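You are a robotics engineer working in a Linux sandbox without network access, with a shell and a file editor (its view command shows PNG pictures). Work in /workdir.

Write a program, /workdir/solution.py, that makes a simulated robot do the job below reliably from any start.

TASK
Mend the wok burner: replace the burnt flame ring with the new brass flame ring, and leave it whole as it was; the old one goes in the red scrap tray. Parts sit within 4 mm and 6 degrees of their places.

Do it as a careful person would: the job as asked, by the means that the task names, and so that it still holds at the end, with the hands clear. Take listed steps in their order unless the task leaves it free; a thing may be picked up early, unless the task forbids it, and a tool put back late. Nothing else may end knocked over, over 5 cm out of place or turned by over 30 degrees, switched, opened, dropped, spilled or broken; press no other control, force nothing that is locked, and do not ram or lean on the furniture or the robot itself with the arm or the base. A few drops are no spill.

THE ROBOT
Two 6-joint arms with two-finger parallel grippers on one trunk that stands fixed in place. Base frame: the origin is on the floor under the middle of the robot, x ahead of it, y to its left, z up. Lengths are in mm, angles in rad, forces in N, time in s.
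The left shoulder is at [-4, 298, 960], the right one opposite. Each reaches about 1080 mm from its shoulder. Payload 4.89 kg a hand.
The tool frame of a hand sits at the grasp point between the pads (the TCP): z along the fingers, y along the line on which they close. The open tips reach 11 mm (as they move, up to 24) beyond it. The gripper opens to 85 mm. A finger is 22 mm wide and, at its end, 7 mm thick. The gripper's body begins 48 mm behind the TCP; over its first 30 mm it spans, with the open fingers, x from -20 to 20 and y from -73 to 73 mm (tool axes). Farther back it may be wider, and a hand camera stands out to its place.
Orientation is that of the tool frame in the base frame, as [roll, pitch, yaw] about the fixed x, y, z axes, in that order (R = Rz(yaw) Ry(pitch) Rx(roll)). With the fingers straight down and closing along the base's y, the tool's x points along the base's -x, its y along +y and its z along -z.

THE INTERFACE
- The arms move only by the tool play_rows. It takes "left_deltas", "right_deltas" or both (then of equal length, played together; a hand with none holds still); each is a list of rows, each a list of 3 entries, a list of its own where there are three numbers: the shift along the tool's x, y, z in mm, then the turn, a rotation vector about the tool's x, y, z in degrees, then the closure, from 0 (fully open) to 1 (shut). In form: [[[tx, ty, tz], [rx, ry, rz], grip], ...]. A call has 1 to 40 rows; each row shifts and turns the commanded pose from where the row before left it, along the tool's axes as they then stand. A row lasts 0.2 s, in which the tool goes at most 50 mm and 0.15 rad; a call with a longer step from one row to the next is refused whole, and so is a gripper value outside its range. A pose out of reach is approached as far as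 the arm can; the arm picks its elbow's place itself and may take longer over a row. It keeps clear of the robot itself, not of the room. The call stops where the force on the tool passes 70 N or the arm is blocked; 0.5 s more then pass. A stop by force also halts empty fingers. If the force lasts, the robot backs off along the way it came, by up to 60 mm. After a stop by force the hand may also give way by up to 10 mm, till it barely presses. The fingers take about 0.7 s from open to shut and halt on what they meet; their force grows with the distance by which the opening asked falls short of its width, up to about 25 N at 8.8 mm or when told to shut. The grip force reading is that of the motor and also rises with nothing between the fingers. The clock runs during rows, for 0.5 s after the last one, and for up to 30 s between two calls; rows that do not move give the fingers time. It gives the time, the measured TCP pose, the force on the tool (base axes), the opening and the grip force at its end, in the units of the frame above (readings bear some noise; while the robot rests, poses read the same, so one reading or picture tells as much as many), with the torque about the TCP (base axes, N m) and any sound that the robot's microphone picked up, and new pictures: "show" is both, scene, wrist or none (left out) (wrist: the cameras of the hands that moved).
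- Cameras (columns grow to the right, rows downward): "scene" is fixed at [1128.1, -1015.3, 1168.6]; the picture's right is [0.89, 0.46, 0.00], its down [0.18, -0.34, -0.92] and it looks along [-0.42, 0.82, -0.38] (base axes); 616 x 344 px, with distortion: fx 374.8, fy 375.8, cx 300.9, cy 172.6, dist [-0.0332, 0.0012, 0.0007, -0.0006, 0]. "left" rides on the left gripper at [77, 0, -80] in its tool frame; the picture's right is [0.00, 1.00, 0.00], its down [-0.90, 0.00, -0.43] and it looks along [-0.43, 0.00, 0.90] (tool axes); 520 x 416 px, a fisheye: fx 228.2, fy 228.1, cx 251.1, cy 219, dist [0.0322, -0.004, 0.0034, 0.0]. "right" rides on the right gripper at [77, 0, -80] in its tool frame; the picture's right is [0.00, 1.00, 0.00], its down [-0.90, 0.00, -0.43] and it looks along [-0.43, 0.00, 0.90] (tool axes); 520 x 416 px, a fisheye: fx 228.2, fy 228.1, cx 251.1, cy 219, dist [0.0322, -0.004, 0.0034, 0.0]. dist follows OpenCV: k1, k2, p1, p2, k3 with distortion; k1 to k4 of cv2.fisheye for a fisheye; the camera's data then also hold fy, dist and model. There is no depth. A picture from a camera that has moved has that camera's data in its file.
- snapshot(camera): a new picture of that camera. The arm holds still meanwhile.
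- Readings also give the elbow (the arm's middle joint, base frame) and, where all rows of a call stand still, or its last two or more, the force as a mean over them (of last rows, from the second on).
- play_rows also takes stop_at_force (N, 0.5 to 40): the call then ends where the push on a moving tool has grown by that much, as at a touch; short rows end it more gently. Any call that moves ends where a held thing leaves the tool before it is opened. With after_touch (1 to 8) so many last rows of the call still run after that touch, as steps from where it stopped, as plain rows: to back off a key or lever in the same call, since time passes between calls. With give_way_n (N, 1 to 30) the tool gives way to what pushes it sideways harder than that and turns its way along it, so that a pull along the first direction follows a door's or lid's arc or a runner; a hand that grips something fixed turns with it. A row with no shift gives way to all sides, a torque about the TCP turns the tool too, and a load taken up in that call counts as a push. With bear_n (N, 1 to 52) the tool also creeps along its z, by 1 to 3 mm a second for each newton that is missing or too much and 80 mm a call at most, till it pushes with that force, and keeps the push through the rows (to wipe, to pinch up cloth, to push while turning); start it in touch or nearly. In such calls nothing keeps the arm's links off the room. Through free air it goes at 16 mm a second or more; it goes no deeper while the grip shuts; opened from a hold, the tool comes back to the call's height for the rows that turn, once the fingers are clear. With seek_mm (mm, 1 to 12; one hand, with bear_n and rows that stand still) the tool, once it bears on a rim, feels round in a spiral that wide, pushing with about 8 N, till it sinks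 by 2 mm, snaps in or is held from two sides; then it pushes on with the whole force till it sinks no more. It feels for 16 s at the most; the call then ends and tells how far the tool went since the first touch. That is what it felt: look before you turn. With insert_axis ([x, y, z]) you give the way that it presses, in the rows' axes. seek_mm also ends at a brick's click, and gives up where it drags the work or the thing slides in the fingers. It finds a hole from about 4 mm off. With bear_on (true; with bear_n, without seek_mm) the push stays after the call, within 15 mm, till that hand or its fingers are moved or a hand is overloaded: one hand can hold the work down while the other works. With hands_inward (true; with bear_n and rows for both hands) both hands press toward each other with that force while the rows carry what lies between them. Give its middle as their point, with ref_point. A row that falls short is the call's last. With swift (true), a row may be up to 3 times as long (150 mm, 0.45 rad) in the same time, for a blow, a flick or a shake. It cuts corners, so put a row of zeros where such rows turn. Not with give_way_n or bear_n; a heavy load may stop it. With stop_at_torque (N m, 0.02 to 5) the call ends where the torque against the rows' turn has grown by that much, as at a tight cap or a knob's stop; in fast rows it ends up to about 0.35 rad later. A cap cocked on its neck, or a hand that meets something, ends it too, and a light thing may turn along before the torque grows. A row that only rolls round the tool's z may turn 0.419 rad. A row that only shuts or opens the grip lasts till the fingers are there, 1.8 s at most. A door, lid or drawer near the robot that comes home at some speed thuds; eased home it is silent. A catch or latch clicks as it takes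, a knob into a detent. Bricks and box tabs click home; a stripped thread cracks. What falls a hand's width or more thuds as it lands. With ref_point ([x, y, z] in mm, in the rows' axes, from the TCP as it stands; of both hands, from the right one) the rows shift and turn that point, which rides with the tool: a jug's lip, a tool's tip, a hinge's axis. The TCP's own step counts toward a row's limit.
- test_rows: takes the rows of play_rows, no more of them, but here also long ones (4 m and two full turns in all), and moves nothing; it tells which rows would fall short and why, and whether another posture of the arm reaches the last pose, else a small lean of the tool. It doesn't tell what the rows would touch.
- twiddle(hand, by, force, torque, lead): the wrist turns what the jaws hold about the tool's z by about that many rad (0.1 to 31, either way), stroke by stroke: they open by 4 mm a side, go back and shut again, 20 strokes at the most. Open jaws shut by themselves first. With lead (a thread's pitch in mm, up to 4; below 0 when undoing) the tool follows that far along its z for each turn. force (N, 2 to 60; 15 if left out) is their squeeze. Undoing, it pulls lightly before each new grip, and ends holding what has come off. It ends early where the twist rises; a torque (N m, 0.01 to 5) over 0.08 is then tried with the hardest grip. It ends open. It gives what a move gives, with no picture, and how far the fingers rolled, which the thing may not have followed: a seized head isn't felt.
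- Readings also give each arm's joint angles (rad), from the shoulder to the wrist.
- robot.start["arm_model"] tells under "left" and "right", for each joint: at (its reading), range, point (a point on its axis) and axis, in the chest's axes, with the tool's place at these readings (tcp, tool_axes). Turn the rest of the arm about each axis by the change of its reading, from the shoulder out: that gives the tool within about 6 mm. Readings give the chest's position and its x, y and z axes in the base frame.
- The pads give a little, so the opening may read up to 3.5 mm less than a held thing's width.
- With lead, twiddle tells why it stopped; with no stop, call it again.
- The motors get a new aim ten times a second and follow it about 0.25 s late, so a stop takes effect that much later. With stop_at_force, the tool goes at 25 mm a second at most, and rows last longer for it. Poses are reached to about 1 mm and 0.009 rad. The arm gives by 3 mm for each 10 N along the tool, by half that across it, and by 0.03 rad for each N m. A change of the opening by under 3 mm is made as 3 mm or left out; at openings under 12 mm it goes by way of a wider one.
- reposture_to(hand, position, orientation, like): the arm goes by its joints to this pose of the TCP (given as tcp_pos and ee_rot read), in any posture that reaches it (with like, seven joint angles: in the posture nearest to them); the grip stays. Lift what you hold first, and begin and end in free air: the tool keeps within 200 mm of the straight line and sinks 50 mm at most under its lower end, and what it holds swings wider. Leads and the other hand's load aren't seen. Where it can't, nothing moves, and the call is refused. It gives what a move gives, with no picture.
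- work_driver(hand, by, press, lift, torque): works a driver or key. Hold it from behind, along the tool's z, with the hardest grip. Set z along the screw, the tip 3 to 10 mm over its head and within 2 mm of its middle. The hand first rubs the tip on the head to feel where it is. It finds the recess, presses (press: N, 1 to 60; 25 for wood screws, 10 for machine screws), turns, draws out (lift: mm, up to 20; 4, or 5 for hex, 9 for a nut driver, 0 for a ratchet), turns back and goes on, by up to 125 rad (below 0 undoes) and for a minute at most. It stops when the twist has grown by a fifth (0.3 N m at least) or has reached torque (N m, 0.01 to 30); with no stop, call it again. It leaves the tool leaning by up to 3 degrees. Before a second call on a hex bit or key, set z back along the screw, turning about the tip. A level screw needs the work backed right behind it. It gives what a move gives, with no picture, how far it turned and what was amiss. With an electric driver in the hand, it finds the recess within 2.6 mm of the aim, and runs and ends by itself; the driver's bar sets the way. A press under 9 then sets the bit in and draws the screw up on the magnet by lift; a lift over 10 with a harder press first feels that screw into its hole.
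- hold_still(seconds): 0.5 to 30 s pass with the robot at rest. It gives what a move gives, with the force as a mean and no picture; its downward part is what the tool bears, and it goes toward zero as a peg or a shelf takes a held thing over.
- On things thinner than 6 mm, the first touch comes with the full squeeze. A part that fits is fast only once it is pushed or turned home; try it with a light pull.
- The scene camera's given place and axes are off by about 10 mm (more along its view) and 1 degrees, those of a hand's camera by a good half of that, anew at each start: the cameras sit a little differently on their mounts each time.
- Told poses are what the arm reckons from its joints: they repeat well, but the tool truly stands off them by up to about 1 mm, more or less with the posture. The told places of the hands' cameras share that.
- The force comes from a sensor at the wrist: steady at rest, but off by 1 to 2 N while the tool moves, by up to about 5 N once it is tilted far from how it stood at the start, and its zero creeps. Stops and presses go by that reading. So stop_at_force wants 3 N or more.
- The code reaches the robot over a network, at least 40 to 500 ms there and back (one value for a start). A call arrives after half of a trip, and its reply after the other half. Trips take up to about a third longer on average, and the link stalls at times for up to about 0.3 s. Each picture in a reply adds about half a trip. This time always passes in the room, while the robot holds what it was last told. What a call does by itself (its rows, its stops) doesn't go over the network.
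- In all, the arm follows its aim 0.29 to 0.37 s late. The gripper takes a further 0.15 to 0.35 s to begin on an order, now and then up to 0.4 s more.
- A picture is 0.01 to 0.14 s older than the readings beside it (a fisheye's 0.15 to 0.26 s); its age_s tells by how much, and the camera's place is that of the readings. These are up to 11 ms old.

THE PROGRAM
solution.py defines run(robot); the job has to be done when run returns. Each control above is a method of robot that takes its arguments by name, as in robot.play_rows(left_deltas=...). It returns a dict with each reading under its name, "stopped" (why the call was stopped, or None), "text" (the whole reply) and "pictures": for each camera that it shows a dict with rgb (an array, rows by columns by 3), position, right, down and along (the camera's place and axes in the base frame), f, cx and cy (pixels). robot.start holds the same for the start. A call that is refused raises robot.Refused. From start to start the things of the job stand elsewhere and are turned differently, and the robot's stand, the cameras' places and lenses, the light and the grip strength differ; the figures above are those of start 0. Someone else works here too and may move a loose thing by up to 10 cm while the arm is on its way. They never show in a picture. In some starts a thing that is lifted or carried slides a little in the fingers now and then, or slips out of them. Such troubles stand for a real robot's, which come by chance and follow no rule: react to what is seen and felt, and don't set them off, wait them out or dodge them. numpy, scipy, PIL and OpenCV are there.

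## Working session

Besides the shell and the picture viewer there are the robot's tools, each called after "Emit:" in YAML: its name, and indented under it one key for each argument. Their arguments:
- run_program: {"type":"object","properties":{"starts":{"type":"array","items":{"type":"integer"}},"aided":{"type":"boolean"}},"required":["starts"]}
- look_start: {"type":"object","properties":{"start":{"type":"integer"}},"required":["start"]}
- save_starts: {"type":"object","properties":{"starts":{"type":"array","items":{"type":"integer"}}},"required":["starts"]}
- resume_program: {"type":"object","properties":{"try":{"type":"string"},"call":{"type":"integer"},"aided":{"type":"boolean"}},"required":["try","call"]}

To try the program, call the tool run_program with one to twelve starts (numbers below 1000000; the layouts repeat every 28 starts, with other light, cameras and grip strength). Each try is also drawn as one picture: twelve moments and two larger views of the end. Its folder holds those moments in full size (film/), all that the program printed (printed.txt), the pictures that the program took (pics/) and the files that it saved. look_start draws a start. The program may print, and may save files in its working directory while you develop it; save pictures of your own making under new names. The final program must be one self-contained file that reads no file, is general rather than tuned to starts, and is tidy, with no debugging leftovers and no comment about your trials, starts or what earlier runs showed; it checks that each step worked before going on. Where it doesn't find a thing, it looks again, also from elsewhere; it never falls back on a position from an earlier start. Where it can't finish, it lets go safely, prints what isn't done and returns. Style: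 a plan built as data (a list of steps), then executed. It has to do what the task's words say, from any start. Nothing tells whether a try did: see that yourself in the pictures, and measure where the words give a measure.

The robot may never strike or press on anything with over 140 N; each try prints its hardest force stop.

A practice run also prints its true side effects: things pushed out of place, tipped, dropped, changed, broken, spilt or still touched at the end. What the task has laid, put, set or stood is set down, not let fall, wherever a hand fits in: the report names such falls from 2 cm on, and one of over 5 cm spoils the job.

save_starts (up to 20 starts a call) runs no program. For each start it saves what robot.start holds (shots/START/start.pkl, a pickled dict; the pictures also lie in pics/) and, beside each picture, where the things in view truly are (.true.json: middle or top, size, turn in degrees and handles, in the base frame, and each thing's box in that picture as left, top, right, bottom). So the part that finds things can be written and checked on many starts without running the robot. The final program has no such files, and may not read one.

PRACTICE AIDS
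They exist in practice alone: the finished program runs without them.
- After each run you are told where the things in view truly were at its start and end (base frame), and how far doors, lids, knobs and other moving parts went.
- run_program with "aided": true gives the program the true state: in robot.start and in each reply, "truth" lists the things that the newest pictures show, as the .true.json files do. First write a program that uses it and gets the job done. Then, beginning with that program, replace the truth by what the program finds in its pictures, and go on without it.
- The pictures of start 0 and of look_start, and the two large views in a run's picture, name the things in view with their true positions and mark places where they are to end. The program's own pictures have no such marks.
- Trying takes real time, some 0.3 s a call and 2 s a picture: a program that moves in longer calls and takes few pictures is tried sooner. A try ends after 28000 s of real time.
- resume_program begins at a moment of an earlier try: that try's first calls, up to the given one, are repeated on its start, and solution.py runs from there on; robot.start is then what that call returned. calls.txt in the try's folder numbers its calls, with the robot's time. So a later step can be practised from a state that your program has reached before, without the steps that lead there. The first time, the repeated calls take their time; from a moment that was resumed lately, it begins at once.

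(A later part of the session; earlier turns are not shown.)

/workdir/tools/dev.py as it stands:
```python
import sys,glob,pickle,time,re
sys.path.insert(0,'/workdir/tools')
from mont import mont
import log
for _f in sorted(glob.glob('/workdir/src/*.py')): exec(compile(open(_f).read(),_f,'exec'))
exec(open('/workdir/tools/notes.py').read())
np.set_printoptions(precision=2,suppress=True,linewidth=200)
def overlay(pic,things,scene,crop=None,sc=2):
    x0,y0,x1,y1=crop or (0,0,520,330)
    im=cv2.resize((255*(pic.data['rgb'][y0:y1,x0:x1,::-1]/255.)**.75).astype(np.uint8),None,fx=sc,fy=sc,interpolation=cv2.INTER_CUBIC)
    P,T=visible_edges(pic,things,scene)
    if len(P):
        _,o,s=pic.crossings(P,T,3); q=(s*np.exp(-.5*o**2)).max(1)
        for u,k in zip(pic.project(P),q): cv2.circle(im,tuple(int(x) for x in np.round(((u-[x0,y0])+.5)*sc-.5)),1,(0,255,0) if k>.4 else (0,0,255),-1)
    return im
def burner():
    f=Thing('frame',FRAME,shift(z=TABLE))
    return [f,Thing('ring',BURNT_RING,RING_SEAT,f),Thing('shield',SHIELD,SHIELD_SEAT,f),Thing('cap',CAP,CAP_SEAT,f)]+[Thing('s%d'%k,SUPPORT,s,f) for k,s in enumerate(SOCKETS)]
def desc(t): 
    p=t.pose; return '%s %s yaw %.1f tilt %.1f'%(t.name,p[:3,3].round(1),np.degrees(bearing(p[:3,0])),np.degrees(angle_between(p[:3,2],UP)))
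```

```bash
cd /workdir && cat src/c_vision.py src/d_arm.py
```

```text
# ---------------------------------------------------------------- sight

MOUNT = placed((77, 0, -80), np.array([[0, 1, 0], [-0.90279, 0, -0.43008], [-0.43008, 0, 0.90279]]).T)


@dataclass(eq=False)
class Camera:
    """A hand camera and its pose in the tool's frame, as far as that has been measured."""

    mount: np.ndarray = field(default_factory=MOUNT.copy)


def blurred(image, sigma):
    return cv2.GaussianBlur(image, (0, 0), sigma)


def sampled(image, pixels):
    pixels = pixels.astype(np.float32)
    return cv2.remap(image, pixels[..., 0], pixels[..., 1], cv2.INTER_LINEAR,
                     borderMode=cv2.BORDER_REPLICATE)


class Picture:
    """A picture of a hand camera, with the edges and colours in it."""

    DIRECTIONS = 12

    def __init__(self, data, camera, opening):
        axes = Rotation.from_matrix(np.transpose([data['right'], data['down'], data['along']]))
        self.tool = placed(data['position'], axes.as_matrix()) @ inverse(MOUNT)
        self.data, self.camera = data, camera
        self.image = blurred(data['rgb'].astype(np.float32), 0.7)
        self.slopes = [cv2.Sobel(self.image, -1, *order) / 8 for order in ((1, 0), (0, 1))]
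        self.depth = self.free_depth(int(np.clip(round(opening), 0, 85)))
        grain = np.median(np.linalg.norm(self.slopes[0], axis=2)[self.depth > 1000])
        self.faint = 1.5 * grain + 0.012 * blurred(self.image.mean(2), 2.5)
        self.edge_maps = self.colour = None

    @property
    def pose(self):
        return self.tool @ self.camera.mount

    def pixels(self, local):
        """Where points that are given in the camera's frame show."""
        data = self.data
        off_axis = np.hypot(local[..., 0], local[..., 1]) + 1e-9
        angle = np.arctan2(off_axis, local[..., 2])
        bent = angle * np.polyval([*data['dist'][::-1], 1], angle ** 2)
        return (local[..., :2] * (bent / off_axis)[..., None] * (data['f'], data['fy'])
                + (data['cx'], data['cy']))

    def project(self, points):
        return self.pixels(carry(inverse(self.pose), points))

    def cells(self, pixels):
        """Row and column indices of pixels, held within the picture."""
        return tuple(np.clip(pixels[..., 1 - k] + 0.5, 0, self.image.shape[k] - 1).astype(int)
                     for k in (0, 1))

    def free_depth(self, opening):
        """How far each pixel sees before the hand is in the way; 0 outside the lens's view."""
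        local = carry(inverse(self.camera.mount), hand_skin(opening, 2.0))
        local = local[local[:, 2] > 30]
        depth = np.full(self.image.shape[:2], 1e4, np.float32)
        np.minimum.at(depth, self.cells(self.pixels(local)), np.linalg.norm(local, axis=1))
        rows, columns = np.indices(depth.shape)
        depth[np.hypot(columns - self.data['cx'], rows - self.data['cy']) > 250] = 0
        depth[[0, -1]] = depth[:, [0, -1]] = 0
        return cv2.erode(depth, np.ones((9, 9)))

    def shows(self, points, things=()):
        """Which points are in view, hidden neither by the hand nor by the things."""
        back = self.pose[:3, 3] - points
        length = np.linalg.norm(back, axis=-1)
        seen = length < self.depth[self.cells(self.project(points))]
        along = np.r_[1.2:12:1.2, 12:125:3.5][:, None]
        for thing in things:
            rays = points[seen, None] + along * (back[seen] / length[seen, None])[:, None]
            seen[seen] = thing.distance(rays).min(1) > -0.3
        return seen

    def strength(self, slope, faint):
        """0 for a slope of brightness that may be mere grain, up to 1 for a clear edge."""
        return np.clip((slope / faint - 1) / 1.5, 0, 1)

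    def crossings(self, points, tangents, width):
        """The edges that run alongside the projected edge points, within width pixels.

        Gives for each point how its crosswise place in the picture changes as the point moves,
        and the crosswise offsets and strengths of the edges beside it.
        """
        pixels = self.project(points)
        change = self.project(points[:, None] + 0.1 * np.eye(3)) - pixels[:, None]
        along = np.einsum('nk,nkj->nj', tangents, change)
        along /= np.linalg.norm(along, axis=1, keepdims=True) + 1e-12
        across = along[:, ::-1] * (-1, 1)
        offsets = np.arange(-round(width) - 1, round(width) + 1.5)
        line = pixels[:, None] + offsets[:, None] * across[:, None]
        du, dv = (sum(sampled(slope, line + k * along[:, None]) for k in (-1.5, 0, 1.5)) / 3
                  for slope in self.slopes)
        slope, astray = (np.linalg.norm(du * way[:, :1, None] + dv * way[:, 1:, None], axis=2)
                         for way in (across, along))
        before, here, after = slope[:, :-2], slope[:, 1:-1], slope[:, 2:]
        peak = (here >= before) & (here > after) & (here > 1.8 * astray[:, 1:-1])
        fine = 0.5 * (before - after) / np.minimum(before - 2 * here + after, -1e-6)
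        strength = peak * self.strength(here, sampled(self.faint, line[:, 1:-1]))
        best = np.argsort(-strength * np.log1p(here), axis=1)[:, :int(2 + width / 3)]
        return (10 * np.einsum('nkj,nj->nk', change, across),
                np.take_along_axis(offsets[1:-1] + fine * peak, best, 1),
                np.take_along_axis(strength, best, 1))

    def edge_evidence(self, cells, directions):
        """How much more than their surroundings these pixels look like edges of these directions."""
        if self.edge_maps is None:
            du, dv = self.slopes
            uu, uv, vv = (blurred((a * b).sum(2), 1.0) for a, b in ((du, du), (du, dv), (dv, dv)))
            slope = np.sqrt(np.hypot(uu - vv, 2 * uv))
            normal = np.arctan2(2 * uv, uu - vv) / 2
            ridge = slope > blurred(slope, 2.0) * 1.1
            strength = ridge * self.strength(slope, self.faint) * (self.depth > 1000)
            maps = [strength * (abs(np.cos(normal - a / 2)) < 0.3) for a in circle(self.DIRECTIONS)]
            maps = [blurred(cv2.dilate(m.astype(np.float32), np.ones((4, 4))), 1.5) for m in maps]
            self.edge_maps = np.array(maps) - blurred(np.mean(maps, axis=0), 6.0)
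        angle = np.arctan2(directions[..., 1], directions[..., 0])
        return self.edge_maps[(np.round(angle * self.DIRECTIONS / np.pi).astype(int)
                               % self.DIRECTIONS, *cells)]

    def paint_evidence(self, cells, hue):
        """How much these pixels look like paint of this hue."""
        if self.colour is None:
            levels = np.log(self.image + 10)
            levels -= np.median(levels[self.depth > 1000], axis=0)
            self.colour = levels @ np.exp(1j * circle(3)) * (self.depth > 1000)
        colour = self.colour[cells]
        return np.clip(abs(colour) / 0.3, 0, 1) * np.exp(-(wrapped(np.angle(colour) - hue) / 0.35) ** 2)


def visible_edges(picture, things, scene):
    """The things' edge points that the picture shows, and the edges' directions there."""
    points = np.vstack([carry(thing.pose, thing.shape.edges) for thing in things])
    tangents = np.vstack([thing.shape.tangents @ thing.pose[:3, :3].T for thing in things])
    seen = picture.shows(points, scene)
    return points[seen], tangents[seen]


def agreement(pictures, things, scene):
    """The share of the things' visible edges that the pictures bear out."""
    found = []
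    for picture in pictures:
        points, tangents = visible_edges(picture, things, scene)
        if len(points):
            _, offsets, strengths = picture.crossings(points, tangents, 3)
            found.extend((strengths * np.exp(-0.5 * offsets ** 2)).max(1))
    return np.sum(found) / (len(found) + 5)


def twist_rows(rates, points, about):
    """How the points' crosswise offsets change with a shift and a turn in the frame about."""
    return np.hstack([rates @ about[:3, :3], np.cross(points - about[:3, 3], rates) @ about[:3, :3]])


def best_twist(rows, offsets, strengths, sofar, guesses, blurs):
    """The twist that best brings edge points onto the edges found beside them.

    Twists are in units of their expected spread. Each guess is improved while the blur shrinks.
    """
    for blur in blurs:
        miss = offsets - (guesses @ rows.T)[..., None]
        likeness = strengths * np.exp(-0.5 * (miss / blur) ** 2)
        total = likeness.sum(2) + 0.15
        weights = likeness.sum(2) / total / (blur + 0.5) ** 2
        pull = (likeness * miss).sum(2) / total / (blur + 0.5) ** 2
        merit = np.log(likeness.max(2) + 0.15).sum(1) / 3 - ((guesses + sofar) ** 2).sum(1) / 2
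        stiffness = (weights[:, None] * rows.T) @ rows + np.eye(len(sofar))
        guesses = guesses + np.linalg.solve(stiffness, (pull @ rows - guesses - sofar)[..., None])[..., 0]
    return guesses[merit.argmax()]


def fit(pictures, scene, free, camera=None):
    """Moves things till their edges lie on those in the pictures.

    free lists (thing, frame, spread): how far the thing may shift along and turn about the axes
    of that frame. A camera that is given has its mount fitted as well.
    """
    spread = np.concatenate([spread for _, _, spread in free] + [[5] * 3 + [0.012] * 3] * bool(camera))
    origins = [thing.pose for thing, _, _ in free]
    mount = camera.mount if camera else None
    twist = np.zeros(len(spread))
    for reach, count in ((2.5, 48), (0.5, 12), (0, 1)):
        found = []
        for picture, (k, (thing, about, _)) in product(pictures, enumerate(free)):
            points, tangents = visible_edges(picture, [thing], scene)
            if not len(points):
                continue
            rates = picture.crossings(points, tangents, 1)[0]
            rows = np.zeros((len(points), len(spread)))
            rows[:, 6 * k:6 * k + 6] = twist_rows(rates, points, about)
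            if camera:
                rows[:, -6:] = -twist_rows(rates, points, picture.pose)
            found.append((picture, points, tangents, rows * spread))
        if not found:
            return
        rows = np.vstack([item[3] for item in found])
        width = np.clip(reach * np.percentile(np.linalg.norm(rows, axis=1), 80), 3, 30)
        offsets, strengths = (np.vstack(part) for part in zip(*(
            picture.crossings(points, tangents, width)[1:] for picture, points, tangents, _ in found)))
        guesses = np.random.default_rng(0).normal(size=(count, len(spread))) * reach / 2.5
        guesses[0] = 0
        some = slice(None, None, 1 + len(rows) * count // 40000)
        blurs = np.geomspace(max(width / 6, 1.0), 0.7 + reach / 4, 10)
        twist += best_twist(rows[some], offsets[some], strengths[some], twist, guesses, blurs)
        moves = [shift(*move[:3]) @ turn(*move[3:]) for move in (twist * spread).reshape(-1, 6)]
        for (thing, about, _), origin, move in zip(free, origins, moves):
            thing.put(about @ move @ inverse(about) @ origin, thing.parent)
        if camera:
            camera.mount = mount @ moves[-1]


class Evidence:
    """What several pictures tell of edges and paint at the points of a level grid."""

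    def __init__(self, pictures, centre, half, cell):
        self.pictures, self.cell, self.layers = pictures, cell, {}
        span = np.arange(-half, half + 1, cell)
        self.grid = np.stack(np.meshgrid(centre[0] + span, centre[1] + span, [0], indexing='ij'), -1)[:, :, 0]

    def views(self, height):
        """Where each picture shows the grid at this height, and how that changes along x, y, z."""
        if height not in self.layers:
            self.layers[height] = []
            for picture in self.pictures:
                here, above = (picture.project(self.grid + z * UP).astype(np.float32)
                               for z in (height, height + self.cell))
                change = np.stack([*np.gradient(here, axis=(0, 1)), above - here])
                self.layers[height].append((picture, picture.cells(here), change))
        return self.layers[height]

    def layer(self, height, tangent=None, hue=None):
        """The evidence for an edge along this tangent, or else for paint of this hue."""
        height, direction = round(height / 6) * 6, None
        if tangent is not None:
            tangent = tangent * (1 if tangent[1] > 0 else -1)
            yaw, rise = np.round(np.array([bearing(tangent), np.arcsin(tangent[2] * 0.999)]) / 0.26) * 0.26
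            direction = np.cos(yaw) * np.cos(rise), np.sin(yaw) * np.cos(rise), np.sin(rise)
        key = height, direction, hue
        if key not in self.layers:
            self.layers[key] = sum(
                picture.paint_evidence(cells, hue) if direction is None else
                picture.edge_evidence(cells, np.tensordot(np.float32(direction), change, 1))
                for picture, cells, change in self.views(height)).astype(np.float32)
        return self.layers[key]

    def votes(self, points, layers):
        """For each grid point, the mean of the layers at these offsets from it."""
        total, size = np.zeros(self.grid.shape[:2], np.float32), len(self.grid)
        for (i, j), layer in zip(np.round(points[:, :2] / self.cell).astype(int), layers):
            if max(abs(i), abs(j)) < size:
                total[max(-i, 0):size - i, max(-j, 0):size - j] += layer[max(i, 0):size + i, max(j, 0):size + j]
        return total / len(points)

    def candidates(self, thing, scene, poses, count, possible):
        """The likeliest poses of a thing: some of the given poses, each moved over the grid."""
        group = [other for other in scene if other.rides_on(thing)]
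        ranked = []
        for pose in poses:
            thing.put(pose, None)
            points, tangents, paint = from_above(group)
            for yaw in circle(int(2 * np.pi * thing.shape.radius / self.cell / 2)):
                if yaw and yaw >= thing.shape.period:
                    break
                spin = turn(z=yaw)
                score = self.votes(carry(spin, points), map(self.layer, points[:, 2], carry(spin, tangents)))
                if thing.shape.hue is not None:
                    score += self.votes(carry(spin, paint), [
                        self.layer(z, hue=thing.shape.hue) for z in paint[:, 2]]) / 2
                peaks = np.argwhere(score >= cv2.dilate(score, np.ones((9, 9))))
                peaks = peaks[np.argsort(-score[tuple(peaks.T)])[:4 * count]]
                ranked += [(score[i, j], shift(*self.grid[i, j]) @ spin @ pose) for i, j in peaks]
        chosen = []
        for _, pose in sorted(ranked, key=lambda item: -item[0]):
            known = any(thing.shape.alike(pose, other, 0.3 * thing.shape.radius, 0.5) for other in chosen)
            if not known and possible(pose):
                chosen.append(pose)
                if len(chosen) == count:
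                    break
        return chosen


def from_above(group):
    """Some points on edges, their directions, and some painted points, all open to the sky."""
    def open_ones(points):
        free = np.flatnonzero(distance_to(group, points[:, None] + np.r_[1.5:90:3][:, None] * UP).min(1) > 0.2)
        return free[np.linspace(0, len(free) - 1, min(len(free), 120)).astype(int)]

    points = np.vstack([carry(thing.pose, thing.shape.edges) for thing in group])
    tangents = np.vstack([thing.shape.tangents @ thing.pose[:3, :3].T for thing in group])
    flat = abs(tangents[:, 2]) < 0.93
    points, tangents = points[flat], tangents[flat]
    paint = carry(group[0].pose, group[0].shape.skin)
    keep = open_ones(points)
    return points[keep], tangents[keep], paint[open_ones(paint)[::3]]


# ---------------------------------------------------------------- the arm

class Arm:
    """One arm: what it can reach, and its moves in terms of poses of the tool."""

    FULL_OPENING = 85.0

    def __init__(self, robot, side):
        self.robot, self.side, self.reading = robot, side, robot.start
        self.outward = 1 if side == 'left' else -1
        self.base = np.add(robot.start['chest position'], robot.start['arm_model'][side]['point'][0])
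        self.aim = self.measured
        self.asked_opening = min(self.opening, self.FULL_OPENING)
        self.camera = Camera()
        self.skews = []

    @property
    def measured(self):
        axes = Rotation.from_euler('xyz', self.reading[self.side + '_ee_rot']).as_matrix()
        return placed(self.reading[self.side + '_tcp_pos'], axes)

    @property
    def position(self):
        """The TCP as read, less the reading's steady offset from the cameras' told places."""
        return self.measured[:3, 3] - np.median(self.skews, axis=0)

    @property
    def force(self):
        return np.array(self.reading[self.side + '_contact_force'])

    @property
    def opening(self):
        return self.reading[self.side + '_width']

    def posture(self, pose):
        """The first joint's angle, the span from shoulder to wrist and the last joint's angle."""
        wrist = pose[:3, 3] - 242 * pose[:3, 2] - self.base
        pan = bearing(wrist) + self.outward * np.arcsin(134 / max(np.hypot(*wrist[:2]), 134))
        ahead = np.array([np.cos(pan), np.sin(pan), 0])
        link = np.cross(pose[:3, 2], np.cross(UP, ahead))
        link /= np.linalg.norm(link)
        span = np.hypot((wrist - 100 * link) @ ahead, (wrist - 100 * link)[2])
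        return pan, span, np.arctan2(link @ pose[:3, 1], -link @ pose[:3, 0])

    def reaches(self, pose, spare=0.0):
        _, span, roll = self.posture(pose)
        off_base = np.linalg.norm((pose[:3, 3] - self.base)[:2])
        return (260 + spare < span < 808 - spare and abs(roll) < 2.95 - spare / 100
                and off_base > 320 + spare and pose[0, 3] > 320)

    def swing(self, pose):
        """The heading, unwound as the last joint has it, and the lean off straight down."""
        pan, _, roll = self.posture(pose)
        slant = pose @ inverse(fingers_down())
        _, _, z, w = Rotation.from_matrix(slant[:3, :3]).as_quat()
        heading = pan - roll + wrapped(2 * np.arctan2(z, w) - pan + roll)
        return np.r_[heading, rotation_vector(turn(z=-heading) @ slant)]

    def path(self, start, goal, step):
        """Poses from start to goal, one for each row, that keep the last joint off its stops."""
        a, b = self.swing(start), self.swing(goal)
        way = goal[:3, 3] - start[:3, 3]
        count = int(max(np.linalg.norm(way) / step, np.linalg.norm(b - a) / 0.13)) + 1
        poses = []
        for share in np.linspace(0, 1, count + 1)[1:]:
            heading, *lean = a + share * (b - a)
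            poses.append(shift(*start[:3, 3] + share * way) @ turn(z=heading) @ turn(*lean)
                         @ fingers_down())
        return poses

    def play(self, poses, **options):
        """Goes through the poses, a row for each, and tells whether it got through unstopped."""
        closure = 1 - self.asked_opening / self.FULL_OPENING
        for first in range(0, len(poses), 40):
            chunk = poses[first:first + 40]
            steps = [inverse(a) @ b for a, b in zip([self.aim, *chunk], chunk)]
            rows = [[step[:3, 3].tolist(), np.degrees(rotation_vector(step)).tolist(), closure]
                    for step in steps]
            self.reading = self.robot.play_rows(**{self.side + '_deltas': rows}, **options)
            short = 'out of reach' in self.reading['text']
            self.aim = self.measured if short or self.reading['stopped'] else chunk[-1]
            if self.reading['stopped']:
                return False
        return True

    def move(self, *goals, step=40.0):
        """Goes through the goals and comes to rest."""
        poses = [self.aim]
        for goal in goals:
            poses += self.path(poses[-1], goal, step)
        return self.play(poses[1:] + poses[-1:] * 2)

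    def feel(self, way, force, step):
        """Shifts the tool by way until it touches, and tells how far it got."""
        start, length = self.aim, np.linalg.norm(way)
        if self.play(self.path(start, shift(*way) @ start, step), stop_at_force=force):
            return length
        gone = (self.aim - start)[:3, 3] @ way / length
        self.aim = shift(*way * gone / length) @ start
        return gone

    def set_opening(self, opening):
        self.asked_opening = opening
        self.play([self.aim])

    def rest(self):
        self.play([self.aim] * 2)

    def look(self):
        data = self.robot.snapshot(camera=self.side)['pictures'][self.side]
        picture = Picture(data, self.camera, self.opening)
        self.aim = picture.tool
        self.skews.append((self.measured - picture.tool)[:3, 3])
        return picture
```

```bash
cd /workdir && cat src/e_grasps.py src/f_cell.py
```

```text
# ---------------------------------------------------------------- grasps and places

@dataclass(eq=False)
class Grasp:
    """The tool's pose in a part's frame, the opening to come with and the part's width there."""

    pose: np.ndarray
    opening: int
    width: float
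    cost: float
    kind: tuple


def wall_grasps(radius, top, lowest, opening, width, pitches):
    """One finger inside a round wall and one outside, their lowest corners at that height."""
    for azimuth, side, pitch in product(circle(24), (-1, 1), pitches):
        height = lowest + fingertip_reach(width) * np.cos(pitch) + 11 * abs(np.sin(pitch))
        pose = (turn(z=azimuth) @ shift(radius - 1.3 * abs(pitch), 0, top)
                @ fingers_down(side * np.pi / 2, pitch) @ shift(z=(top - height) / np.cos(pitch)))
        yield Grasp(pose, opening, width, 4 * abs(pitch), (side, pitch))


@lru_cache(maxsize=None)
def grasps_of(shape):
    if shape is SUPPORT:
        return [Grasp(shift(z=33) @ fingers_down(heading, pitch), 34, 12.0,
                      2 * abs(pitch) + (heading == 0), (heading, pitch))
                for heading, pitch in product((np.pi, 0), np.linspace(-0.6, 0.6, 9))]
    if shape is CAP:
        return [Grasp(shift(z=1.7 + 20.6 * np.cos(pitch) + 11 * np.sin(pitch))
                      @ fingers_down(heading, pitch), 72, 51.6, 4 * pitch, (pitch,))
                for heading, pitch in product(circle(24), (0, 0.25))]
    if shape is SHIELD:
        return list(wall_grasps(75.5, 30, 8, 26, 4.9, (0, 0.25)))
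    return list(wall_grasps(31.1, 22, 8, 42, 25.5, (0, 0.15, 0.3, 0.45, 0.6, 0.75)))


@dataclass(eq=False)
class Place:
    """Poses for a part, best first, in the frame of the thing that takes it (or else the base's).

    depth is how far the part sinks into a fitting place; any_yaw lets it stand turned any way.
    """

    name: str
    on: Thing
    poses: list
    depth: float = 0.0
    any_yaw: bool = False

    def in_base(self, pose):
        return pose if self.on is None else self.on.pose @ pose


@dataclass
class Step:
    part: Thing
    place: Place

    def __str__(self):
        return f'put the {self.part.name} {self.place.name}'


# ---------------------------------------------------------------- the work table

class Mishap(Exception):
    """Something went otherwise than planned; the step can be tried again."""


class Bench:
    """What is known of the table, and how to look at it and move over it."""

    FOUND = 0.45

    def __init__(self, robot):
        self.arms = [Arm(robot, side) for side in ('left', 'right')]
        self.arm = None
        self.hand = Thing('hand', None, np.eye(4))
        self.load = self.grasp = None
        self.frame = Thing('burner frame', FRAME)
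        self.burnt_ring = Thing('burnt flame ring', BURNT_RING, RING_SEAT, self.frame)
        self.shield = Thing('wind shield', SHIELD, SHIELD_SEAT, self.frame)
        self.cap = Thing('burner cap', CAP, CAP_SEAT, self.frame)
        self.supports = [Thing(f'pan support {k + 1}', SUPPORT, socket, self.frame)
                         for k, socket in enumerate(SOCKETS)]
        self.block = Thing('slotted block', BLOCK)
        self.brass_ring = Thing('brass flame ring', BRASS_RING)
        self.tray = Thing('scrap tray', TRAY)
        self.leaflet = Thing('leaflet', LEAFLET)
        self.table = Thing('table', TABLE_TOP)
        self.things = [self.frame, self.burnt_ring, self.shield, self.cap, *self.supports,
                       self.block, self.brass_ring, self.tray, self.leaflet]

    @property
    def scene(self):
        """The things whose places are known."""
        return [thing for thing in self.things if thing.root.local is not None]

    def on_table(self, point, margin=0.0):
        if self.table.local is None:
            return True
        return bool(np.all(abs(carry(inverse(self.table.pose), point)[:2]) < TABLE_TOP.high[:2] - margin))

    # -- moving

    def reaches(self, tool, spare=0.0):
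        """Whether the arm gets there, and stays well off the wall behind the table."""
        if self.table.local is not None:
            wrist_line = carry(inverse(self.table.pose) @ tool, [(0, 0, 0), (0, 0, -242)])
            if wrist_line[:, 1].max() > TABLE_TOP.high[1] - 180:
                return False
        return self.arm.reaches(tool, spare)

    def clearance(self, tool, opening, ignoring=None, step=6.0):
        """The room round the hand, and round its load unless that is to be ignored."""
        points = hand_skin(int(np.clip(opening, 0, 85)), step)
        if self.load not in (None, ignoring):
            points = np.vstack([points, carry(self.load.local, self.load.shape.skin)])
        points = carry(tool, points)
        others = [thing for thing in self.scene if thing not in (self.load, ignoring)]
        return min(distance_to(others, points).min(), points[:, 2].min() - TABLE)

    def check_hold(self):
        """Raises a mishap if the load has left the fingers."""
        self.hand.local = self.arm.aim
        if self.load and self.arm.opening < max(self.grasp.width - 7, self.grasp.width / 3):
            part, self.load = self.load, None
            note('LOST', part.name, self.arm.opening, part.pose[:3, 3])  # dev
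            part.put(part.pose, None)
            raise Slip(part)

    def go(self, *goals, step=40.0):
        through = self.arm.move(*goals, step=step)
        if not through:
            self.arm.rest()
        self.check_hold()
        if not through:
            raise Mishap('the arm was stopped on its way')

    def feel(self, way, force=6.0, step=5.0):
        """A guarded move; tells how much of the way was left at a touch."""
        left = np.linalg.norm(way) - self.arm.feel(way, force, step)
        self.check_hold()
        return left

    def travel(self, goal):
        """Up as far as is needed to clear everything, across, and down by feel."""
        start, opening = self.arm.aim, max(self.arm.opening, self.arm.asked_opening)
        for height in np.arange(min(start[2, 3], goal[2, 3]), TABLE + 500, 10.0):
            a, b = (raised(pose, max(height - pose[2, 3], 0)) for pose in (start, goal))
            if all(self.clearance(pose, opening) > 16 for pose in [b, a, *self.arm.path(a, b, 20)]):
                break
        self.go(a, a, b, step=30.0 if self.load else 45.0)
        drop = b[2, 3] - goal[2, 3]
        if drop > 1:
            if self.feel(-drop * UP) > 1:
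                self.go(b)
                raise Mishap('something is in the way')
            self.arm.rest()

    # -- looking

    def look(self):
        picture = self.arm.look()
        self.hand.local = picture.tool
        return picture

    def viewpoint(self, target, distance, swing, pitch):
        """A free pose of the tool that shows the target from about that side, if there is one."""
        ahead = bearing(target - self.arm.base)
        for more, lean, farther in product((0, -0.4, -0.7), (0, 0.3, 0.6), (0, 50, 100)):
            axes = fingers_down(ahead + swing * (1 + more), pitch + lean)
            camera = axes @ MOUNT
            sight = camera[:3, :3] @ (0, -np.sin(0.3), np.cos(0.3))
            tool = shift(*target - (distance + farther) * sight - camera[:3, 3]) @ axes
            if self.reaches(tool, 5) and self.clearance(tool, 85) > 30:
                return tool
        return None

    def views(self, target, sides):
        """Pictures of the target from these sides: (distance, swing off the arm's bearing, pitch)."""
        pictures = []
        for side in sides:
            tool = self.viewpoint(target, *side)
            if tool is not None:
                if not self.load:
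                    self.arm.asked_opening = Arm.FULL_OPENING
                self.travel(tool)
                pictures.append(self.look())
        return pictures

    def standing(self, thing, pose=None):
        """The thing's pose, or that one, set upright on the table."""
        pose = thing.pose if pose is None else pose
        rest = 0 if thing is self.table else -thing.shape.low[2]
        return shift(*pose[:2, 3], TABLE + rest) @ turn(z=bearing(pose[:3, 0]))

    def fit_standing(self, thing, pictures, spread, rise=0.6):
        """Fits a thing that stands on the table, and tells how well the pictures agree."""
        thing.put(self.standing(thing), None)
        swivel = spread / thing.shape.radius * bool(thing.shape.period)
        fit(pictures, self.scene, [(thing, thing.pose, (spread, spread, rise, 0.002, 0.002, swivel))])
        return agreement(pictures, [thing], self.scene)

    def search(self, thing, pictures, centre, half, possible=None, rise=0.6):
        """Seeks a standing thing within half of the centre, and tells whether it is found."""
        former, cell = thing.local, 4 + half / 300
        thing.put(self.standing(thing, np.eye(4)), None)
        evidence = Evidence(pictures, centre, half, cell)
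        scene = self.scene + [thing] * (thing not in self.things)
        fitted = [(0.0, former)]
        for pose in evidence.candidates(thing, scene, [thing.pose], 4,
                                        possible or (lambda pose: self.on_table(pose[:3, 3]))):
            thing.put(pose, None)
            fitted.append((self.fit_standing(thing, pictures, cell, rise), thing.local))
        score, pose = max(fitted, key=lambda item: item[0])
        thing.local = pose if score > self.FOUND else former
        note('search', thing.name, [round(s, 2) for s, _ in fitted[1:]], told(pose))  # dev
        return score > self.FOUND

    def find(self, thing, pictures, centre, half, possible=None):
        """Seeks a standing thing in the pictures, and failing that in more from elsewhere."""
        if pictures and self.search(thing, pictures, centre, half, possible):
            return
        for offset, swing in (((0, 0), 0), ((-1, 0), 1), ((1, 0), -1), ((0, -1), 1), ((0, 1), -1)):
            target = np.r_[centre[:2] + np.multiply(offset, min(half, 400) / 2), TABLE]
            pictures += self.views(target, [(400, 0.3 * swing, 0.2), (370, 1.5 * swing or 1.5, 0)])
            if pictures and self.search(thing, pictures, centre, half, possible):
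                return
        raise Failure(f'the {thing.name} is not to be found')

    def find_burner(self, robot):
        """Seeks the burner from where the hands are, turning them if need be."""
        pictures = [Picture(robot.start['pictures'][arm.side], arm.camera, arm.opening)
                    for arm in self.arms]
        for swing in (0, 0.8, -0.8):
            for arm in self.arms:
                arm.move(shift(*arm.aim[:3, 3]) @ fingers_down(swing * -arm.outward, 0.45))
                pictures.append(arm.look())
            if self.search(self.frame, pictures, (750, 0), 700, rise=3.0):
                return pictures
        raise Failure('the burner is not to be found')

    def calibrate(self, pictures, things):
        """Measures how the camera sits on the hand, together with the things' places."""
        for thing in things:
            thing.put(self.standing(thing), None)
        fit([picture for picture in pictures if picture.camera is self.arm.camera], self.scene,
            [(thing, thing.pose, (4, 4, 0.3, 0.001, 0.001, 4 / thing.shape.radius)) for thing in things],
            self.arm.camera)
        note('mount', told(inverse(MOUNT) @ self.arm.camera.mount), [told(t.pose) for t in things])  # dev

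    def survey(self, robot):
        """Finds everything, chooses the arm to work with and draws the other one back."""
        pictures = self.find_burner(robot)
        burner = self.frame.middle
        self.arm, idle = sorted(self.arms, key=lambda arm: np.linalg.norm(arm.base - burner))
        idle.move(shift(*idle.base + (350, 0, 190)) @ fingers_down())
        pictures += self.views(burner, [(400, 0, 0.3), (370, 1.6, 0)])
        self.calibrate(pictures, [self.frame])
        loose = [self.block, self.brass_ring, self.tray]
        for thing in loose:
            self.find(thing, pictures, burner, 520)
        self.calibrate(pictures, [self.frame, *loose])
        self.find_table(pictures, [self.frame, *loose])
        self.search(self.leaflet, pictures, self.table.middle, 550)
        pictures += self.views(burner + 30 * UP, [(220, 2.6, 0), (200, 0.4, 0.2), (230, -1.6, 0.1)])
        self.calibrate(pictures, [self.frame, *loose])
        self.turn_valve_right(pictures[-5:])
        return pictures

    def find_table(self, pictures, things):
        """Finds the table under the things. Its y axis is to point away from the robot."""
        middles = np.array([thing.middle for thing in things])
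        self.find(self.table, pictures, middles.mean(0), 420,
                  lambda pose: np.all(abs(carry(inverse(pose), middles)[:, :2]) < TABLE_TOP.high[:2] - 30))
        if inverse(self.table.pose)[1, 3] > 0:
            self.table.local = self.table.pose @ turn(z=np.pi)

    def turn_valve_right(self, pictures):
        """The frame looks much the same at each third of a turn; only its valve tells them apart."""
        def score(pose):
            self.frame.local = pose
            return agreement(pictures, [self.frame], self.scene)

        self.frame.local = max([self.frame.pose @ turn(z=a) for a in circle(3)], key=score)


class Slip(Mishap):
    """A part has left the fingers."""

    def __init__(self, part):
        super().__init__(f'the {part.name} slipped from the fingers')
        self.part = part
```

```bash
cd /workdir && cat src/g_job.py; cat build.sh; cat tools/rec.py tools/notes.py tools/replay.py
```

```text
# ---------------------------------------------------------------- handling the parts

class Fitter(Bench):
    """Takes parts up and puts them in their places."""

    HOVER = 45.0

    # -- choosing

    def room_for(self, tool, grasp, part):
        """The least room round the open hand on its way down to this pose; 0 if out of reach."""
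        if not all(self.reaches(raised(tool, height), 6) for height in (0, 80)):
            return 0.0
        return min(self.clearance(raised(tool, height), grasp.opening, part, 4.0)
                   for height in (0, 12, 25, self.HOVER))

    def wrist_turn(self, tool, other):
        return abs(self.arm.swing(tool)[0] - self.arm.swing(other)[0])

    def goal_for(self, part, grasp, held, place, coming_from):
        """The best of the place's poses for a part that is held so, or None."""
        others = [thing for thing in self.scene if thing not in (part, place.on)]
        for pose in place.poses:
            if not place.depth and distance_to(
                    others, carry(place.in_base(pose), part.shape.skin)).min() < 35:
                continue
            goals = [pose @ turn(z=yaw) for yaw in (circle(24) if place.any_yaw else [0])]
            tools = [place.in_base(goal) @ inverse(held) for goal in goals]
            options = [(goal, tool) for goal, tool in zip(goals, tools) if self.reaches(tool, 6)]
            for goal, tool in sorted(options, key=lambda item: self.wrist_turn(item[1], coming_from)):
                if self.room_for(tool, grasp, part) > 1.5:
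                    return goal
        return None

    def grasp_for(self, part, place):
        """The best grasp that serves both where the part is and where it is to go."""
        options, hopeless = [], set()
        for grasp in sorted(grasps_of(part.shape), key=lambda grasp: grasp.cost):
            if options and grasp.cost > min(cost for cost, _ in options):
                break
            tool = part.pose @ grasp.pose
            room = 0 if grasp.kind in hopeless else self.room_for(tool, grasp, part)
            if room < 1.5:
                continue
            goal = self.goal_for(part, grasp, inverse(grasp.pose), place, tool)
            if goal is None:
                hopeless.update([grasp.kind] * place.any_yaw)
                continue
            turning = (self.wrist_turn(tool, self.arm.aim) / 2
                       + self.wrist_turn(tool, place.in_base(goal) @ grasp.pose))
            options.append((grasp.cost + 0.05 * turning + 0.5 / room, grasp))
        return min(options, key=lambda item: item[0])[1] if options else None

    # -- seeing

    def keep_track(self, thing, picture):
        """Fits a standing thing anew, and tells whether it is still about where it was."""
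        former = thing.local
        score = self.fit_standing(thing, [picture], 2.5)
        note('track', thing.name, round(score, 2), told(inverse(former) @ thing.pose))  # dev
        if score < self.FOUND:
            thing.local = former
            if not self.search(thing, [picture], thing.middle, 130):
                self.find(thing, [], thing.middle, 160)
            return False
        return True

    def fit_seated(self, part, pictures):
        """Fits a part that sits in another, and tells how well the pictures agree."""
        about = part.pose @ shift(*part.shape.middle)
        fit(pictures, self.scene, [(part, about, (1.2, 1.2, 1.2, 0.025, 0.025, 0.025 * bool(part.shape.period)))])
        return agreement(pictures, [part], self.scene)

    def fit_held(self, picture):
        """Fits the load in the fingers, which fix it far better across the pads than along them."""
        part, former = self.load, self.load.local
        firm = part.shape is SUPPORT
        spread = (2.5, 0.4, 2.5, 0.004, 0.08, 0.004) if firm else (2.5, 1.5, 2.5, 0.06, 0.06, 0.01)
        fit([picture], self.scene, [(part, picture.tool, spread)])
        score = agreement([picture], [part], self.scene)
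        note('held', part.name, round(score, 2), told(part.local @ inverse(former)))  # dev
        return score

    # -- taking and placing

    def take(self, part, place):
        for _ in range(4):
            grasp = self.grasp_for(part, place)
            if grasp is None:
                raise Failure(f'no grasp takes the {part.name} there')
            self.arm.asked_opening = grasp.opening
            self.travel(raised(part.pose @ grasp.pose, self.HOVER))
            picture = self.look()
            if self.keep_track(part.root, picture):
                break
        else:
            raise Mishap(f'the {part.name} does not stay put')
        note('take', part.name, grasp.kind, round(self.arm.swing(self.arm.aim)[0], 2), round(agreement([picture], [part], self.scene), 2))  # dev
        tool = part.pose @ grasp.pose
        self.go(raised(tool, self.HOVER - 10), step=10.0)
        if self.feel(-(self.HOVER - 10) * UP) > 1.5:
            self.go(raised(tool, self.HOVER))
            raise Mishap(f'the fingers met something at the {part.name}')
        self.arm.rest()
        self.arm.set_opening(0)
        note('grip', self.arm.opening, self.arm.reading[self.arm.side + '_contact_force'], told(inverse(tool) @ self.arm.measured))  # dev
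        if abs(self.arm.opening - grasp.width) > 3:
            self.arm.set_opening(grasp.opening)
            self.go(raised(tool, self.HOVER))
            raise Mishap(f'the fingers missed the {part.name}')
        self.load, self.grasp = part, grasp
        part.parent, part.local = self.hand, inverse(grasp.pose)
        if self.feel(30 * UP, force=25.0) > 1:
            raise Mishap(f'the {part.name} is stuck')

    def line_up(self, place):
        """Brings the load just over its place, by sight of both, and gives its goal there."""
        part, goal = self.load, None
        for _ in range(6):
            if goal is None or not self.reaches(place.in_base(goal) @ inverse(part.local)):
                goal = self.goal_for(part, self.grasp, part.local, place, self.arm.aim)
            if goal is None:
                raise Mishap(f'the {part.name} cannot get to its place as it is held')
            hover = raised(place.in_base(goal) @ inverse(part.local), max(place.depth + 17, 36))
            self.travel(hover)
            picture = self.look()
            self.fit_held(picture)
            if place.on and not self.keep_track(place.on, picture):
                goal = None
            elif part.shape.alike(raised(place.in_base(goal), max(place.depth + 17, 36)), part.pose, 6, 0.1):
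                return goal
        raise Mishap(f'the {part.name} cannot be lined up')

    def steer_to(self, tool):
        """Goes to the pose and makes good what the joints' friction leaves of the way."""
        self.go(tool, step=8.0)
        for _ in range(2):
            miss = (tool[:3, 3] - self.arm.position) * (1, 1, 0)
            note('   steer', miss)  # dev
            if np.linalg.norm(miss) < 0.55:
                break
            self.go(shift(*miss * 0.7) @ self.arm.aim)

    def lower_into(self, place, goal):
        """Lowers the load by feel, trying close by if it lands on the rim."""
        part, seat = self.load, place.in_base(goal)
        tool = seat @ inverse(part.local)
        tries = [(0, 0)] + [(0, 1.0), (0, -1.0), (2, 0), (-2, 0), (0, 2.0), (0, -2.0)] * bool(place.depth)
        for offset in tries:
            above = raised(shift(*seat[:3, :2] @ offset) @ tool, place.depth + 4)
            self.steer_to(above)
            free = self.arm.force
            self.feel(-(place.depth + 8) * UP, force=5.0, step=1.3)
            short = self.arm.aim[2, 3] - tool[2, 3]
            note('lower', offset, round(short, 1), 'F', (self.arm.force - free) @ seat[:3, :3], 'at', (self.arm.position - tool[:3, 3]) @ seat[:3, :3])  # dev
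            if short < 2.5:
                return
            self.go(raised(self.arm.aim, above[2, 3] - self.arm.aim[2, 3]), step=5.0)
        raise Mishap(f'the {part.name} does not go home')

    def let_go(self, on):
        part = self.load
        part.put(part.pose, on)
        self.load = None
        self.arm.set_opening(self.grasp.opening)
        self.go(raised(self.arm.aim, self.HOVER), step=12.0)

    def sits(self, part, place, goal, pictures):
        """Whether the pictures show the part well set at its goal."""
        part.put(place.in_base(goal), place.on)
        score = self.fit_seated(part, pictures)
        note('sits', part.name, round(score, 2), told(inverse(goal) @ part.local))  # dev
        return score > 0.3 and part.shape.alike(goal, part.local, 3.0 if place.depth else 6.0, 0.08)

    def do(self, step):
        part, place = step.part, step.place
        for _ in range(4):
            try:
                if not self.load:
                    self.take(part, place)
                goal = self.line_up(place)
                self.lower_into(place, goal)
                self.let_go(place.on)
                picture = self.look()
                if place.on:
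                    self.keep_track(place.on, picture)
                if not self.sits(part, place, goal, [picture]):
                    note('NOT SEATED')  # dev
                return
            except Slip:
                self.go(raised(self.arm.aim, 60))
                self.views(np.r_[part.middle[:2], TABLE + 30], [(330, 0, 0.2), (280, 1.6, 0.1), (280, -1.6, 0.1), (250, 0.5, 0.6)])
                raise
            except Mishap as mishap:
                note('MISHAP', mishap)  # dev
        raise Failure('no luck')

    # -- the plan

    def table_place(self, part):
        """Spots well inside the table's edges, those near the burner first."""
        spots = carry(self.table.pose, np.mgrid[-600:600:20, -350:350:20, 0:1].reshape(3, -1).T)
        spots = [spot for spot in spots if self.on_table(spot, part.shape.radius + 40)
                 and self.reaches(shift(*spot + 60 * UP) @ fingers_down(bearing(spot - self.arm.base)), 20)]
        spots.sort(key=lambda spot: np.linalg.norm(spot - self.frame.middle)
                   + 150 * (not self.on_table(spot, part.shape.radius + 110)))
        return Place('on the table', None, [self.standing(part, shift(*spot)) for spot in spots], any_yaw=True)

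    def plan(self):
        frame = self.frame
        slots = [Place('in the slotted block', self.block, [slot, slot @ turn(z=np.pi)], 20) for slot in SLOTS]
        in_tray = sorted(product((0, -6, 6, -12, 12), (0, -11, 11, -22, 22)), key=np.linalg.norm)
        tray = Place('in the scrap tray', self.tray, [shift(x, y, TRAY_FLOOR) for x, y in in_tray], any_yaw=True)
        return [
            *map(Step, self.supports, slots),
            Step(self.cap, self.table_place(self.cap)),
            Step(self.shield, self.table_place(self.shield)),
            Step(self.burnt_ring, tray),
            Step(self.brass_ring, Place('on the burner', frame, [RING_SEAT], 7, any_yaw=True)),
            Step(self.shield, Place('back on the burner', frame, [SHIELD_SEAT], 16)),
            Step(self.cap, Place('back on the burner', frame, [CAP_SEAT], 9)),
            *(Step(support, Place('back in its socket', frame, [socket], 20))
              for support, socket in reversed(list(zip(self.supports, SOCKETS)))),
        ]


def run(robot):
    fitter = Fitter(robot)
    fitter.survey(robot)
    for step in fitter.plan():
        note('==', step)  # dev
        fitter.do(step)
    fitter.go(raised(fitter.arm.aim, 60))
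#!/bin/bash
cd /workdir
if [ "$1" = final ]; then cat src/*.py | grep -v '# dev$' > solution.py
else cat src/*.py tools/notes.py $1 tools/rec.py > solution.py; fi
python -c "import ast;ast.parse(open('solution.py').read())" && wc -l solution.py


import pickle as _pickle, time as _time, traceback as _tb
_run = run
class _Rec:
    def __init__(self, robot):
        self._r = robot; self.start = robot.start; self.Refused = robot.Refused
        self._f = open('log.pkl', 'wb'); self._put(('start', {}, robot.start)); self.n = 0
    def _put(self, x):
        _pickle.dump(x, self._f); self._f.flush()
    def __getattr__(self, name):
        def call(**k):
            r = getattr(self._r, name)(**k); self.n += 1
            self._put((name, k, r))
            if r.get('stopped') and 'as was asked' not in r['stopped'] or 'out of reach' in r['text']:
                note('%s STOP %s' % (r.get('time_s'), [l[:170] for l in r['text'].split('\n') if not l.startswith(('left_', 'right_', 'chest', 'time', 'right joints', 'left joints'))]))
            return r
        return call
def run(robot):
    global REC, NOTES
    NOTES = open('notes.txt', 'w')
    t = _time.time(); c = _time.process_time(); REC = _Rec(robot)
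    try:
        _run(REC)
    except Exception:
        print(_tb.format_exc())
    print('real %.0f cpu %.0f calls %d' % (_time.time() - t, _time.process_time() - c, REC.n))

def told(pose):
    if pose is None: return None
    return '<%.1f %.1f %.1f|%.1f %.1f %.1f>' % (*pose[:3, 3], *np.degrees(rotation_vector(pose)))
NOTES = None
def note(*a):
    print('[%d]' % REC.n if globals().get('REC') else '', *[np.round(x, 1) if isinstance(x, np.ndarray) else round(x, 2) if isinstance(x, float) else x for x in a], flush=True, file=NOTES)
np.set_printoptions(legacy='1.25', suppress=True)
# replays a logged try offline; hooks can be set before calling go()
from dev import *
import dev
class Fake:
    class Refused(Exception): pass
    def __init__(s,L,stop=None): s.L=L; s.n=0; s.start=L[0][2]; s.stop=stop
    def __getattr__(s,name):
        def call(**k):
            if s.n+1>=len(s.L) or (s.stop and s.n>=s.stop): raise StopIteration
            if s.L[s.n+1][0]!=name:
                if name=='snapshot':
                    while s.L[s.n+1][0]!=name: s.n+=1
                else: return s.last
            s.n+=1; r=s.L[s.n][2]
            if name!='snapshot': s.last=r
            return r
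        return call
def go(run_,stop=None):
    dev.REC=Fake(log.load(run_),stop)
    try: dev.run(dev.REC)
    except StopIteration: pass
```

```bash
cd /workdir && cat tools/dev.py tools/log.py tools/sum.sh; cat tmp/r1.py tmp/r4.py; tools/sum.sh 016
```

```text
import sys,glob,pickle,time,re
sys.path.insert(0,'/workdir/tools')
from mont import mont
import log
for _f in sorted(glob.glob('/workdir/src/*.py')): exec(compile(open(_f).read(),_f,'exec'))
exec(open('/workdir/tools/notes.py').read())
np.set_printoptions(precision=2,suppress=True,linewidth=200)
def overlay(pic,things,scene,crop=None,sc=2):
    x0,y0,x1,y1=crop or (0,0,520,330)
    im=cv2.resize((255*(pic.data['rgb'][y0:y1,x0:x1,::-1]/255.)**.75).astype(np.uint8),None,fx=sc,fy=sc,interpolation=cv2.INTER_CUBIC)
    P,T=visible_edges(pic,things,scene)
    if len(P):
        _,o,s=pic.crossings(P,T,3); q=(s*np.exp(-.5*o**2)).max(1)
        for u,k in zip(pic.project(P),q): cv2.circle(im,tuple(int(x) for x in np.round(((u-[x0,y0])+.5)*sc-.5)),1,(0,255,0) if k>.4 else (0,0,255),-1)
    return im
def burner():
    f=Thing('frame',FRAME,shift(z=TABLE))
    return [f,Thing('ring',BURNT_RING,RING_SEAT,f),Thing('shield',SHIELD,SHIELD_SEAT,f),Thing('cap',CAP,CAP_SEAT,f)]+[Thing('s%d'%k,SUPPORT,s,f) for k,s in enumerate(SOCKETS)]
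def desc(t): 
    p=t.pose; return '%s %s yaw %.1f tilt %.1f'%(t.name,p[:3,3].round(1),np.degrees(bearing(p[:3,0])),np.degrees(angle_between(p[:3,2],UP)))
import pickle,glob,sys,cv2,numpy as np
sys.path.insert(0,'/workdir/tools')
from mont import mont
def load(d):
    f=open(glob.glob('/workdir/runs/%s*/log.pkl'%d)[0] if '_start' not in d else '/workdir/runs/%s/log.pkl'%d,'rb'); L=[]
    while True:
        try: L.append(pickle.load(f))
        except EOFError: return L
def pics(L):
    return [(i,c,p) for i,(n,k,r) in enumerate(L) for c,p in r.get('pictures',{}).items() if c!='scene']
if __name__=='__main__':
    # log.py run cols scale [call numbers]
    ims=[]
    for d in sys.argv[1].split(','):
        L=load(d); want=[int(x) for x in sys.argv[4:]]
        for i,c,p in pics(L):
            if want and i not in want: continue
            im=cv2.resize(np.ascontiguousarray(p['rgb'][...,::-1]),None,fx=float(sys.argv[3]),fy=float(sys.argv[3]),interpolation=cv2.INTER_AREA)
            cv2.putText(im,'%d %s'%(i,c[0]),(3,14),0,0.5,(0,255,255),1); ims.append(im)
    cv2.imwrite('/workdir/tmp/a.png',mont(ims,int(sys.argv[2])))
#!/bin/bash
for d in /workdir/runs/$1*; do echo "## $(basename $d) steps $(grep -c '==' $d/notes.txt) taps $(grep -c 'lower' $d/notes.txt)"; grep -E "LOST|MISHAP|NOT SEATED|STOP|FAIL" $d/notes.txt | cut -c1-${2:-260}; awk '/search/ && n {print} /==/{n=1}' $d/notes.txt | cut -c1-150; done
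import sys; sys.path.insert(0,'tools')
from replay import *
import copy
S=[]
old=Fitter.fit_held
def hook(self,pic):
    before=self.load.local; r=old(self,pic)
    S.append((dev.REC.n,self.load.name,pic.data,self.arm.camera.mount,self.arm.opening,before,self.load.local))
    return r
Fitter.fit_held=hook; dev.note=lambda *a:0
go(sys.argv[1]); pickle.dump(S,open('tmp/held_%s.pkl'%sys.argv[1],'wb'))
import sys; sys.path.insert(0,'tools')
from dev import *
H=[x for r in ('014_start0','014_start1') for x in pickle.load(open('tmp/held_%s.pkl'%r,'rb')) if 'support' in x[1]]
H.append((0,'s',log.pics(log.load('015_start0'))[-4][2],H[0][3],12,H[0][5],None))
ims=[]
for n,name,d,m,w,b,a in H:
    p=Picture(d,Camera(m),w); t=Thing(name,SUPPORT,p.tool@b)
    fit([p],[t],[(t,p.tool,(2.5,.4,2.5,.004,.07,.004))]); print(n,told(inverse(p.tool)@t.pose@inverse(b)),round(agreement([p],[t],[t]),2))
    ims.append(overlay(p,[t],[t],crop=(228,205,274,365),sc=3))
cv2.imwrite('tmp/a.png',np.hstack(ims))
L=log.load('014_start1'); S=[]
for i,(n,k,r) in enumerate(L):
    if n=='snapshot' and 'left' in r['pictures'] and L[i-1][0]=='play_rows':
        p=Picture(r['pictures']['left'],Camera(),85); S.append(np.array(L[i-1][2]['left_tcp_pos'])-p.tool[:3,3])
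print(np.mean(S,0),np.std(S,0))
## 016_start10 steps 12 taps 18
[248] MISHAP the pan support 1 does not go home
[248] MISHAP the pan support 1 cannot get to its place as it is held
[248] MISHAP the pan support 1 cannot get to its place as it is held
[248] MISHAP the pan support 1 cannot get to its place as it is held
## 016_start11 steps 0 taps 0
## 016_start12 steps 12 taps 12
## 016_start15 steps 3 taps 16
[91] MISHAP the pan support 3 does not go home
[120] MISHAP the pan support 3 does not go home
[120] MISHAP the pan support 3 cannot get to its place as it is held
[120] MISHAP the pan support 3 cannot get to its place as it is held
## 016_start2 steps 0 taps 0
## 016_start3 steps 12 taps 12
## 016_start4 steps 6 taps 7
[118] MISHAP the burnt flame ring does not go home
[125] MISHAP the burnt flame ring does not go home
[125] MISHAP the burnt flame ring cannot get to its place as it is held
[125] MISHAP the burnt flame ring cannot get to its place as it is held
## 016_start5 steps 12 taps 12
## 016_start6 steps 2 taps 22
[43] MISHAP something is in the way
[79] MISHAP the pan support 2 does not go home
[113] MISHAP the pan support 2 does not go home
[142] MISHAP the pan support 2 does not go home
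## 016_start7 steps 12 taps 12
## 016_start8 steps 12 taps 12
## 016_start9 steps 12 taps 13
```

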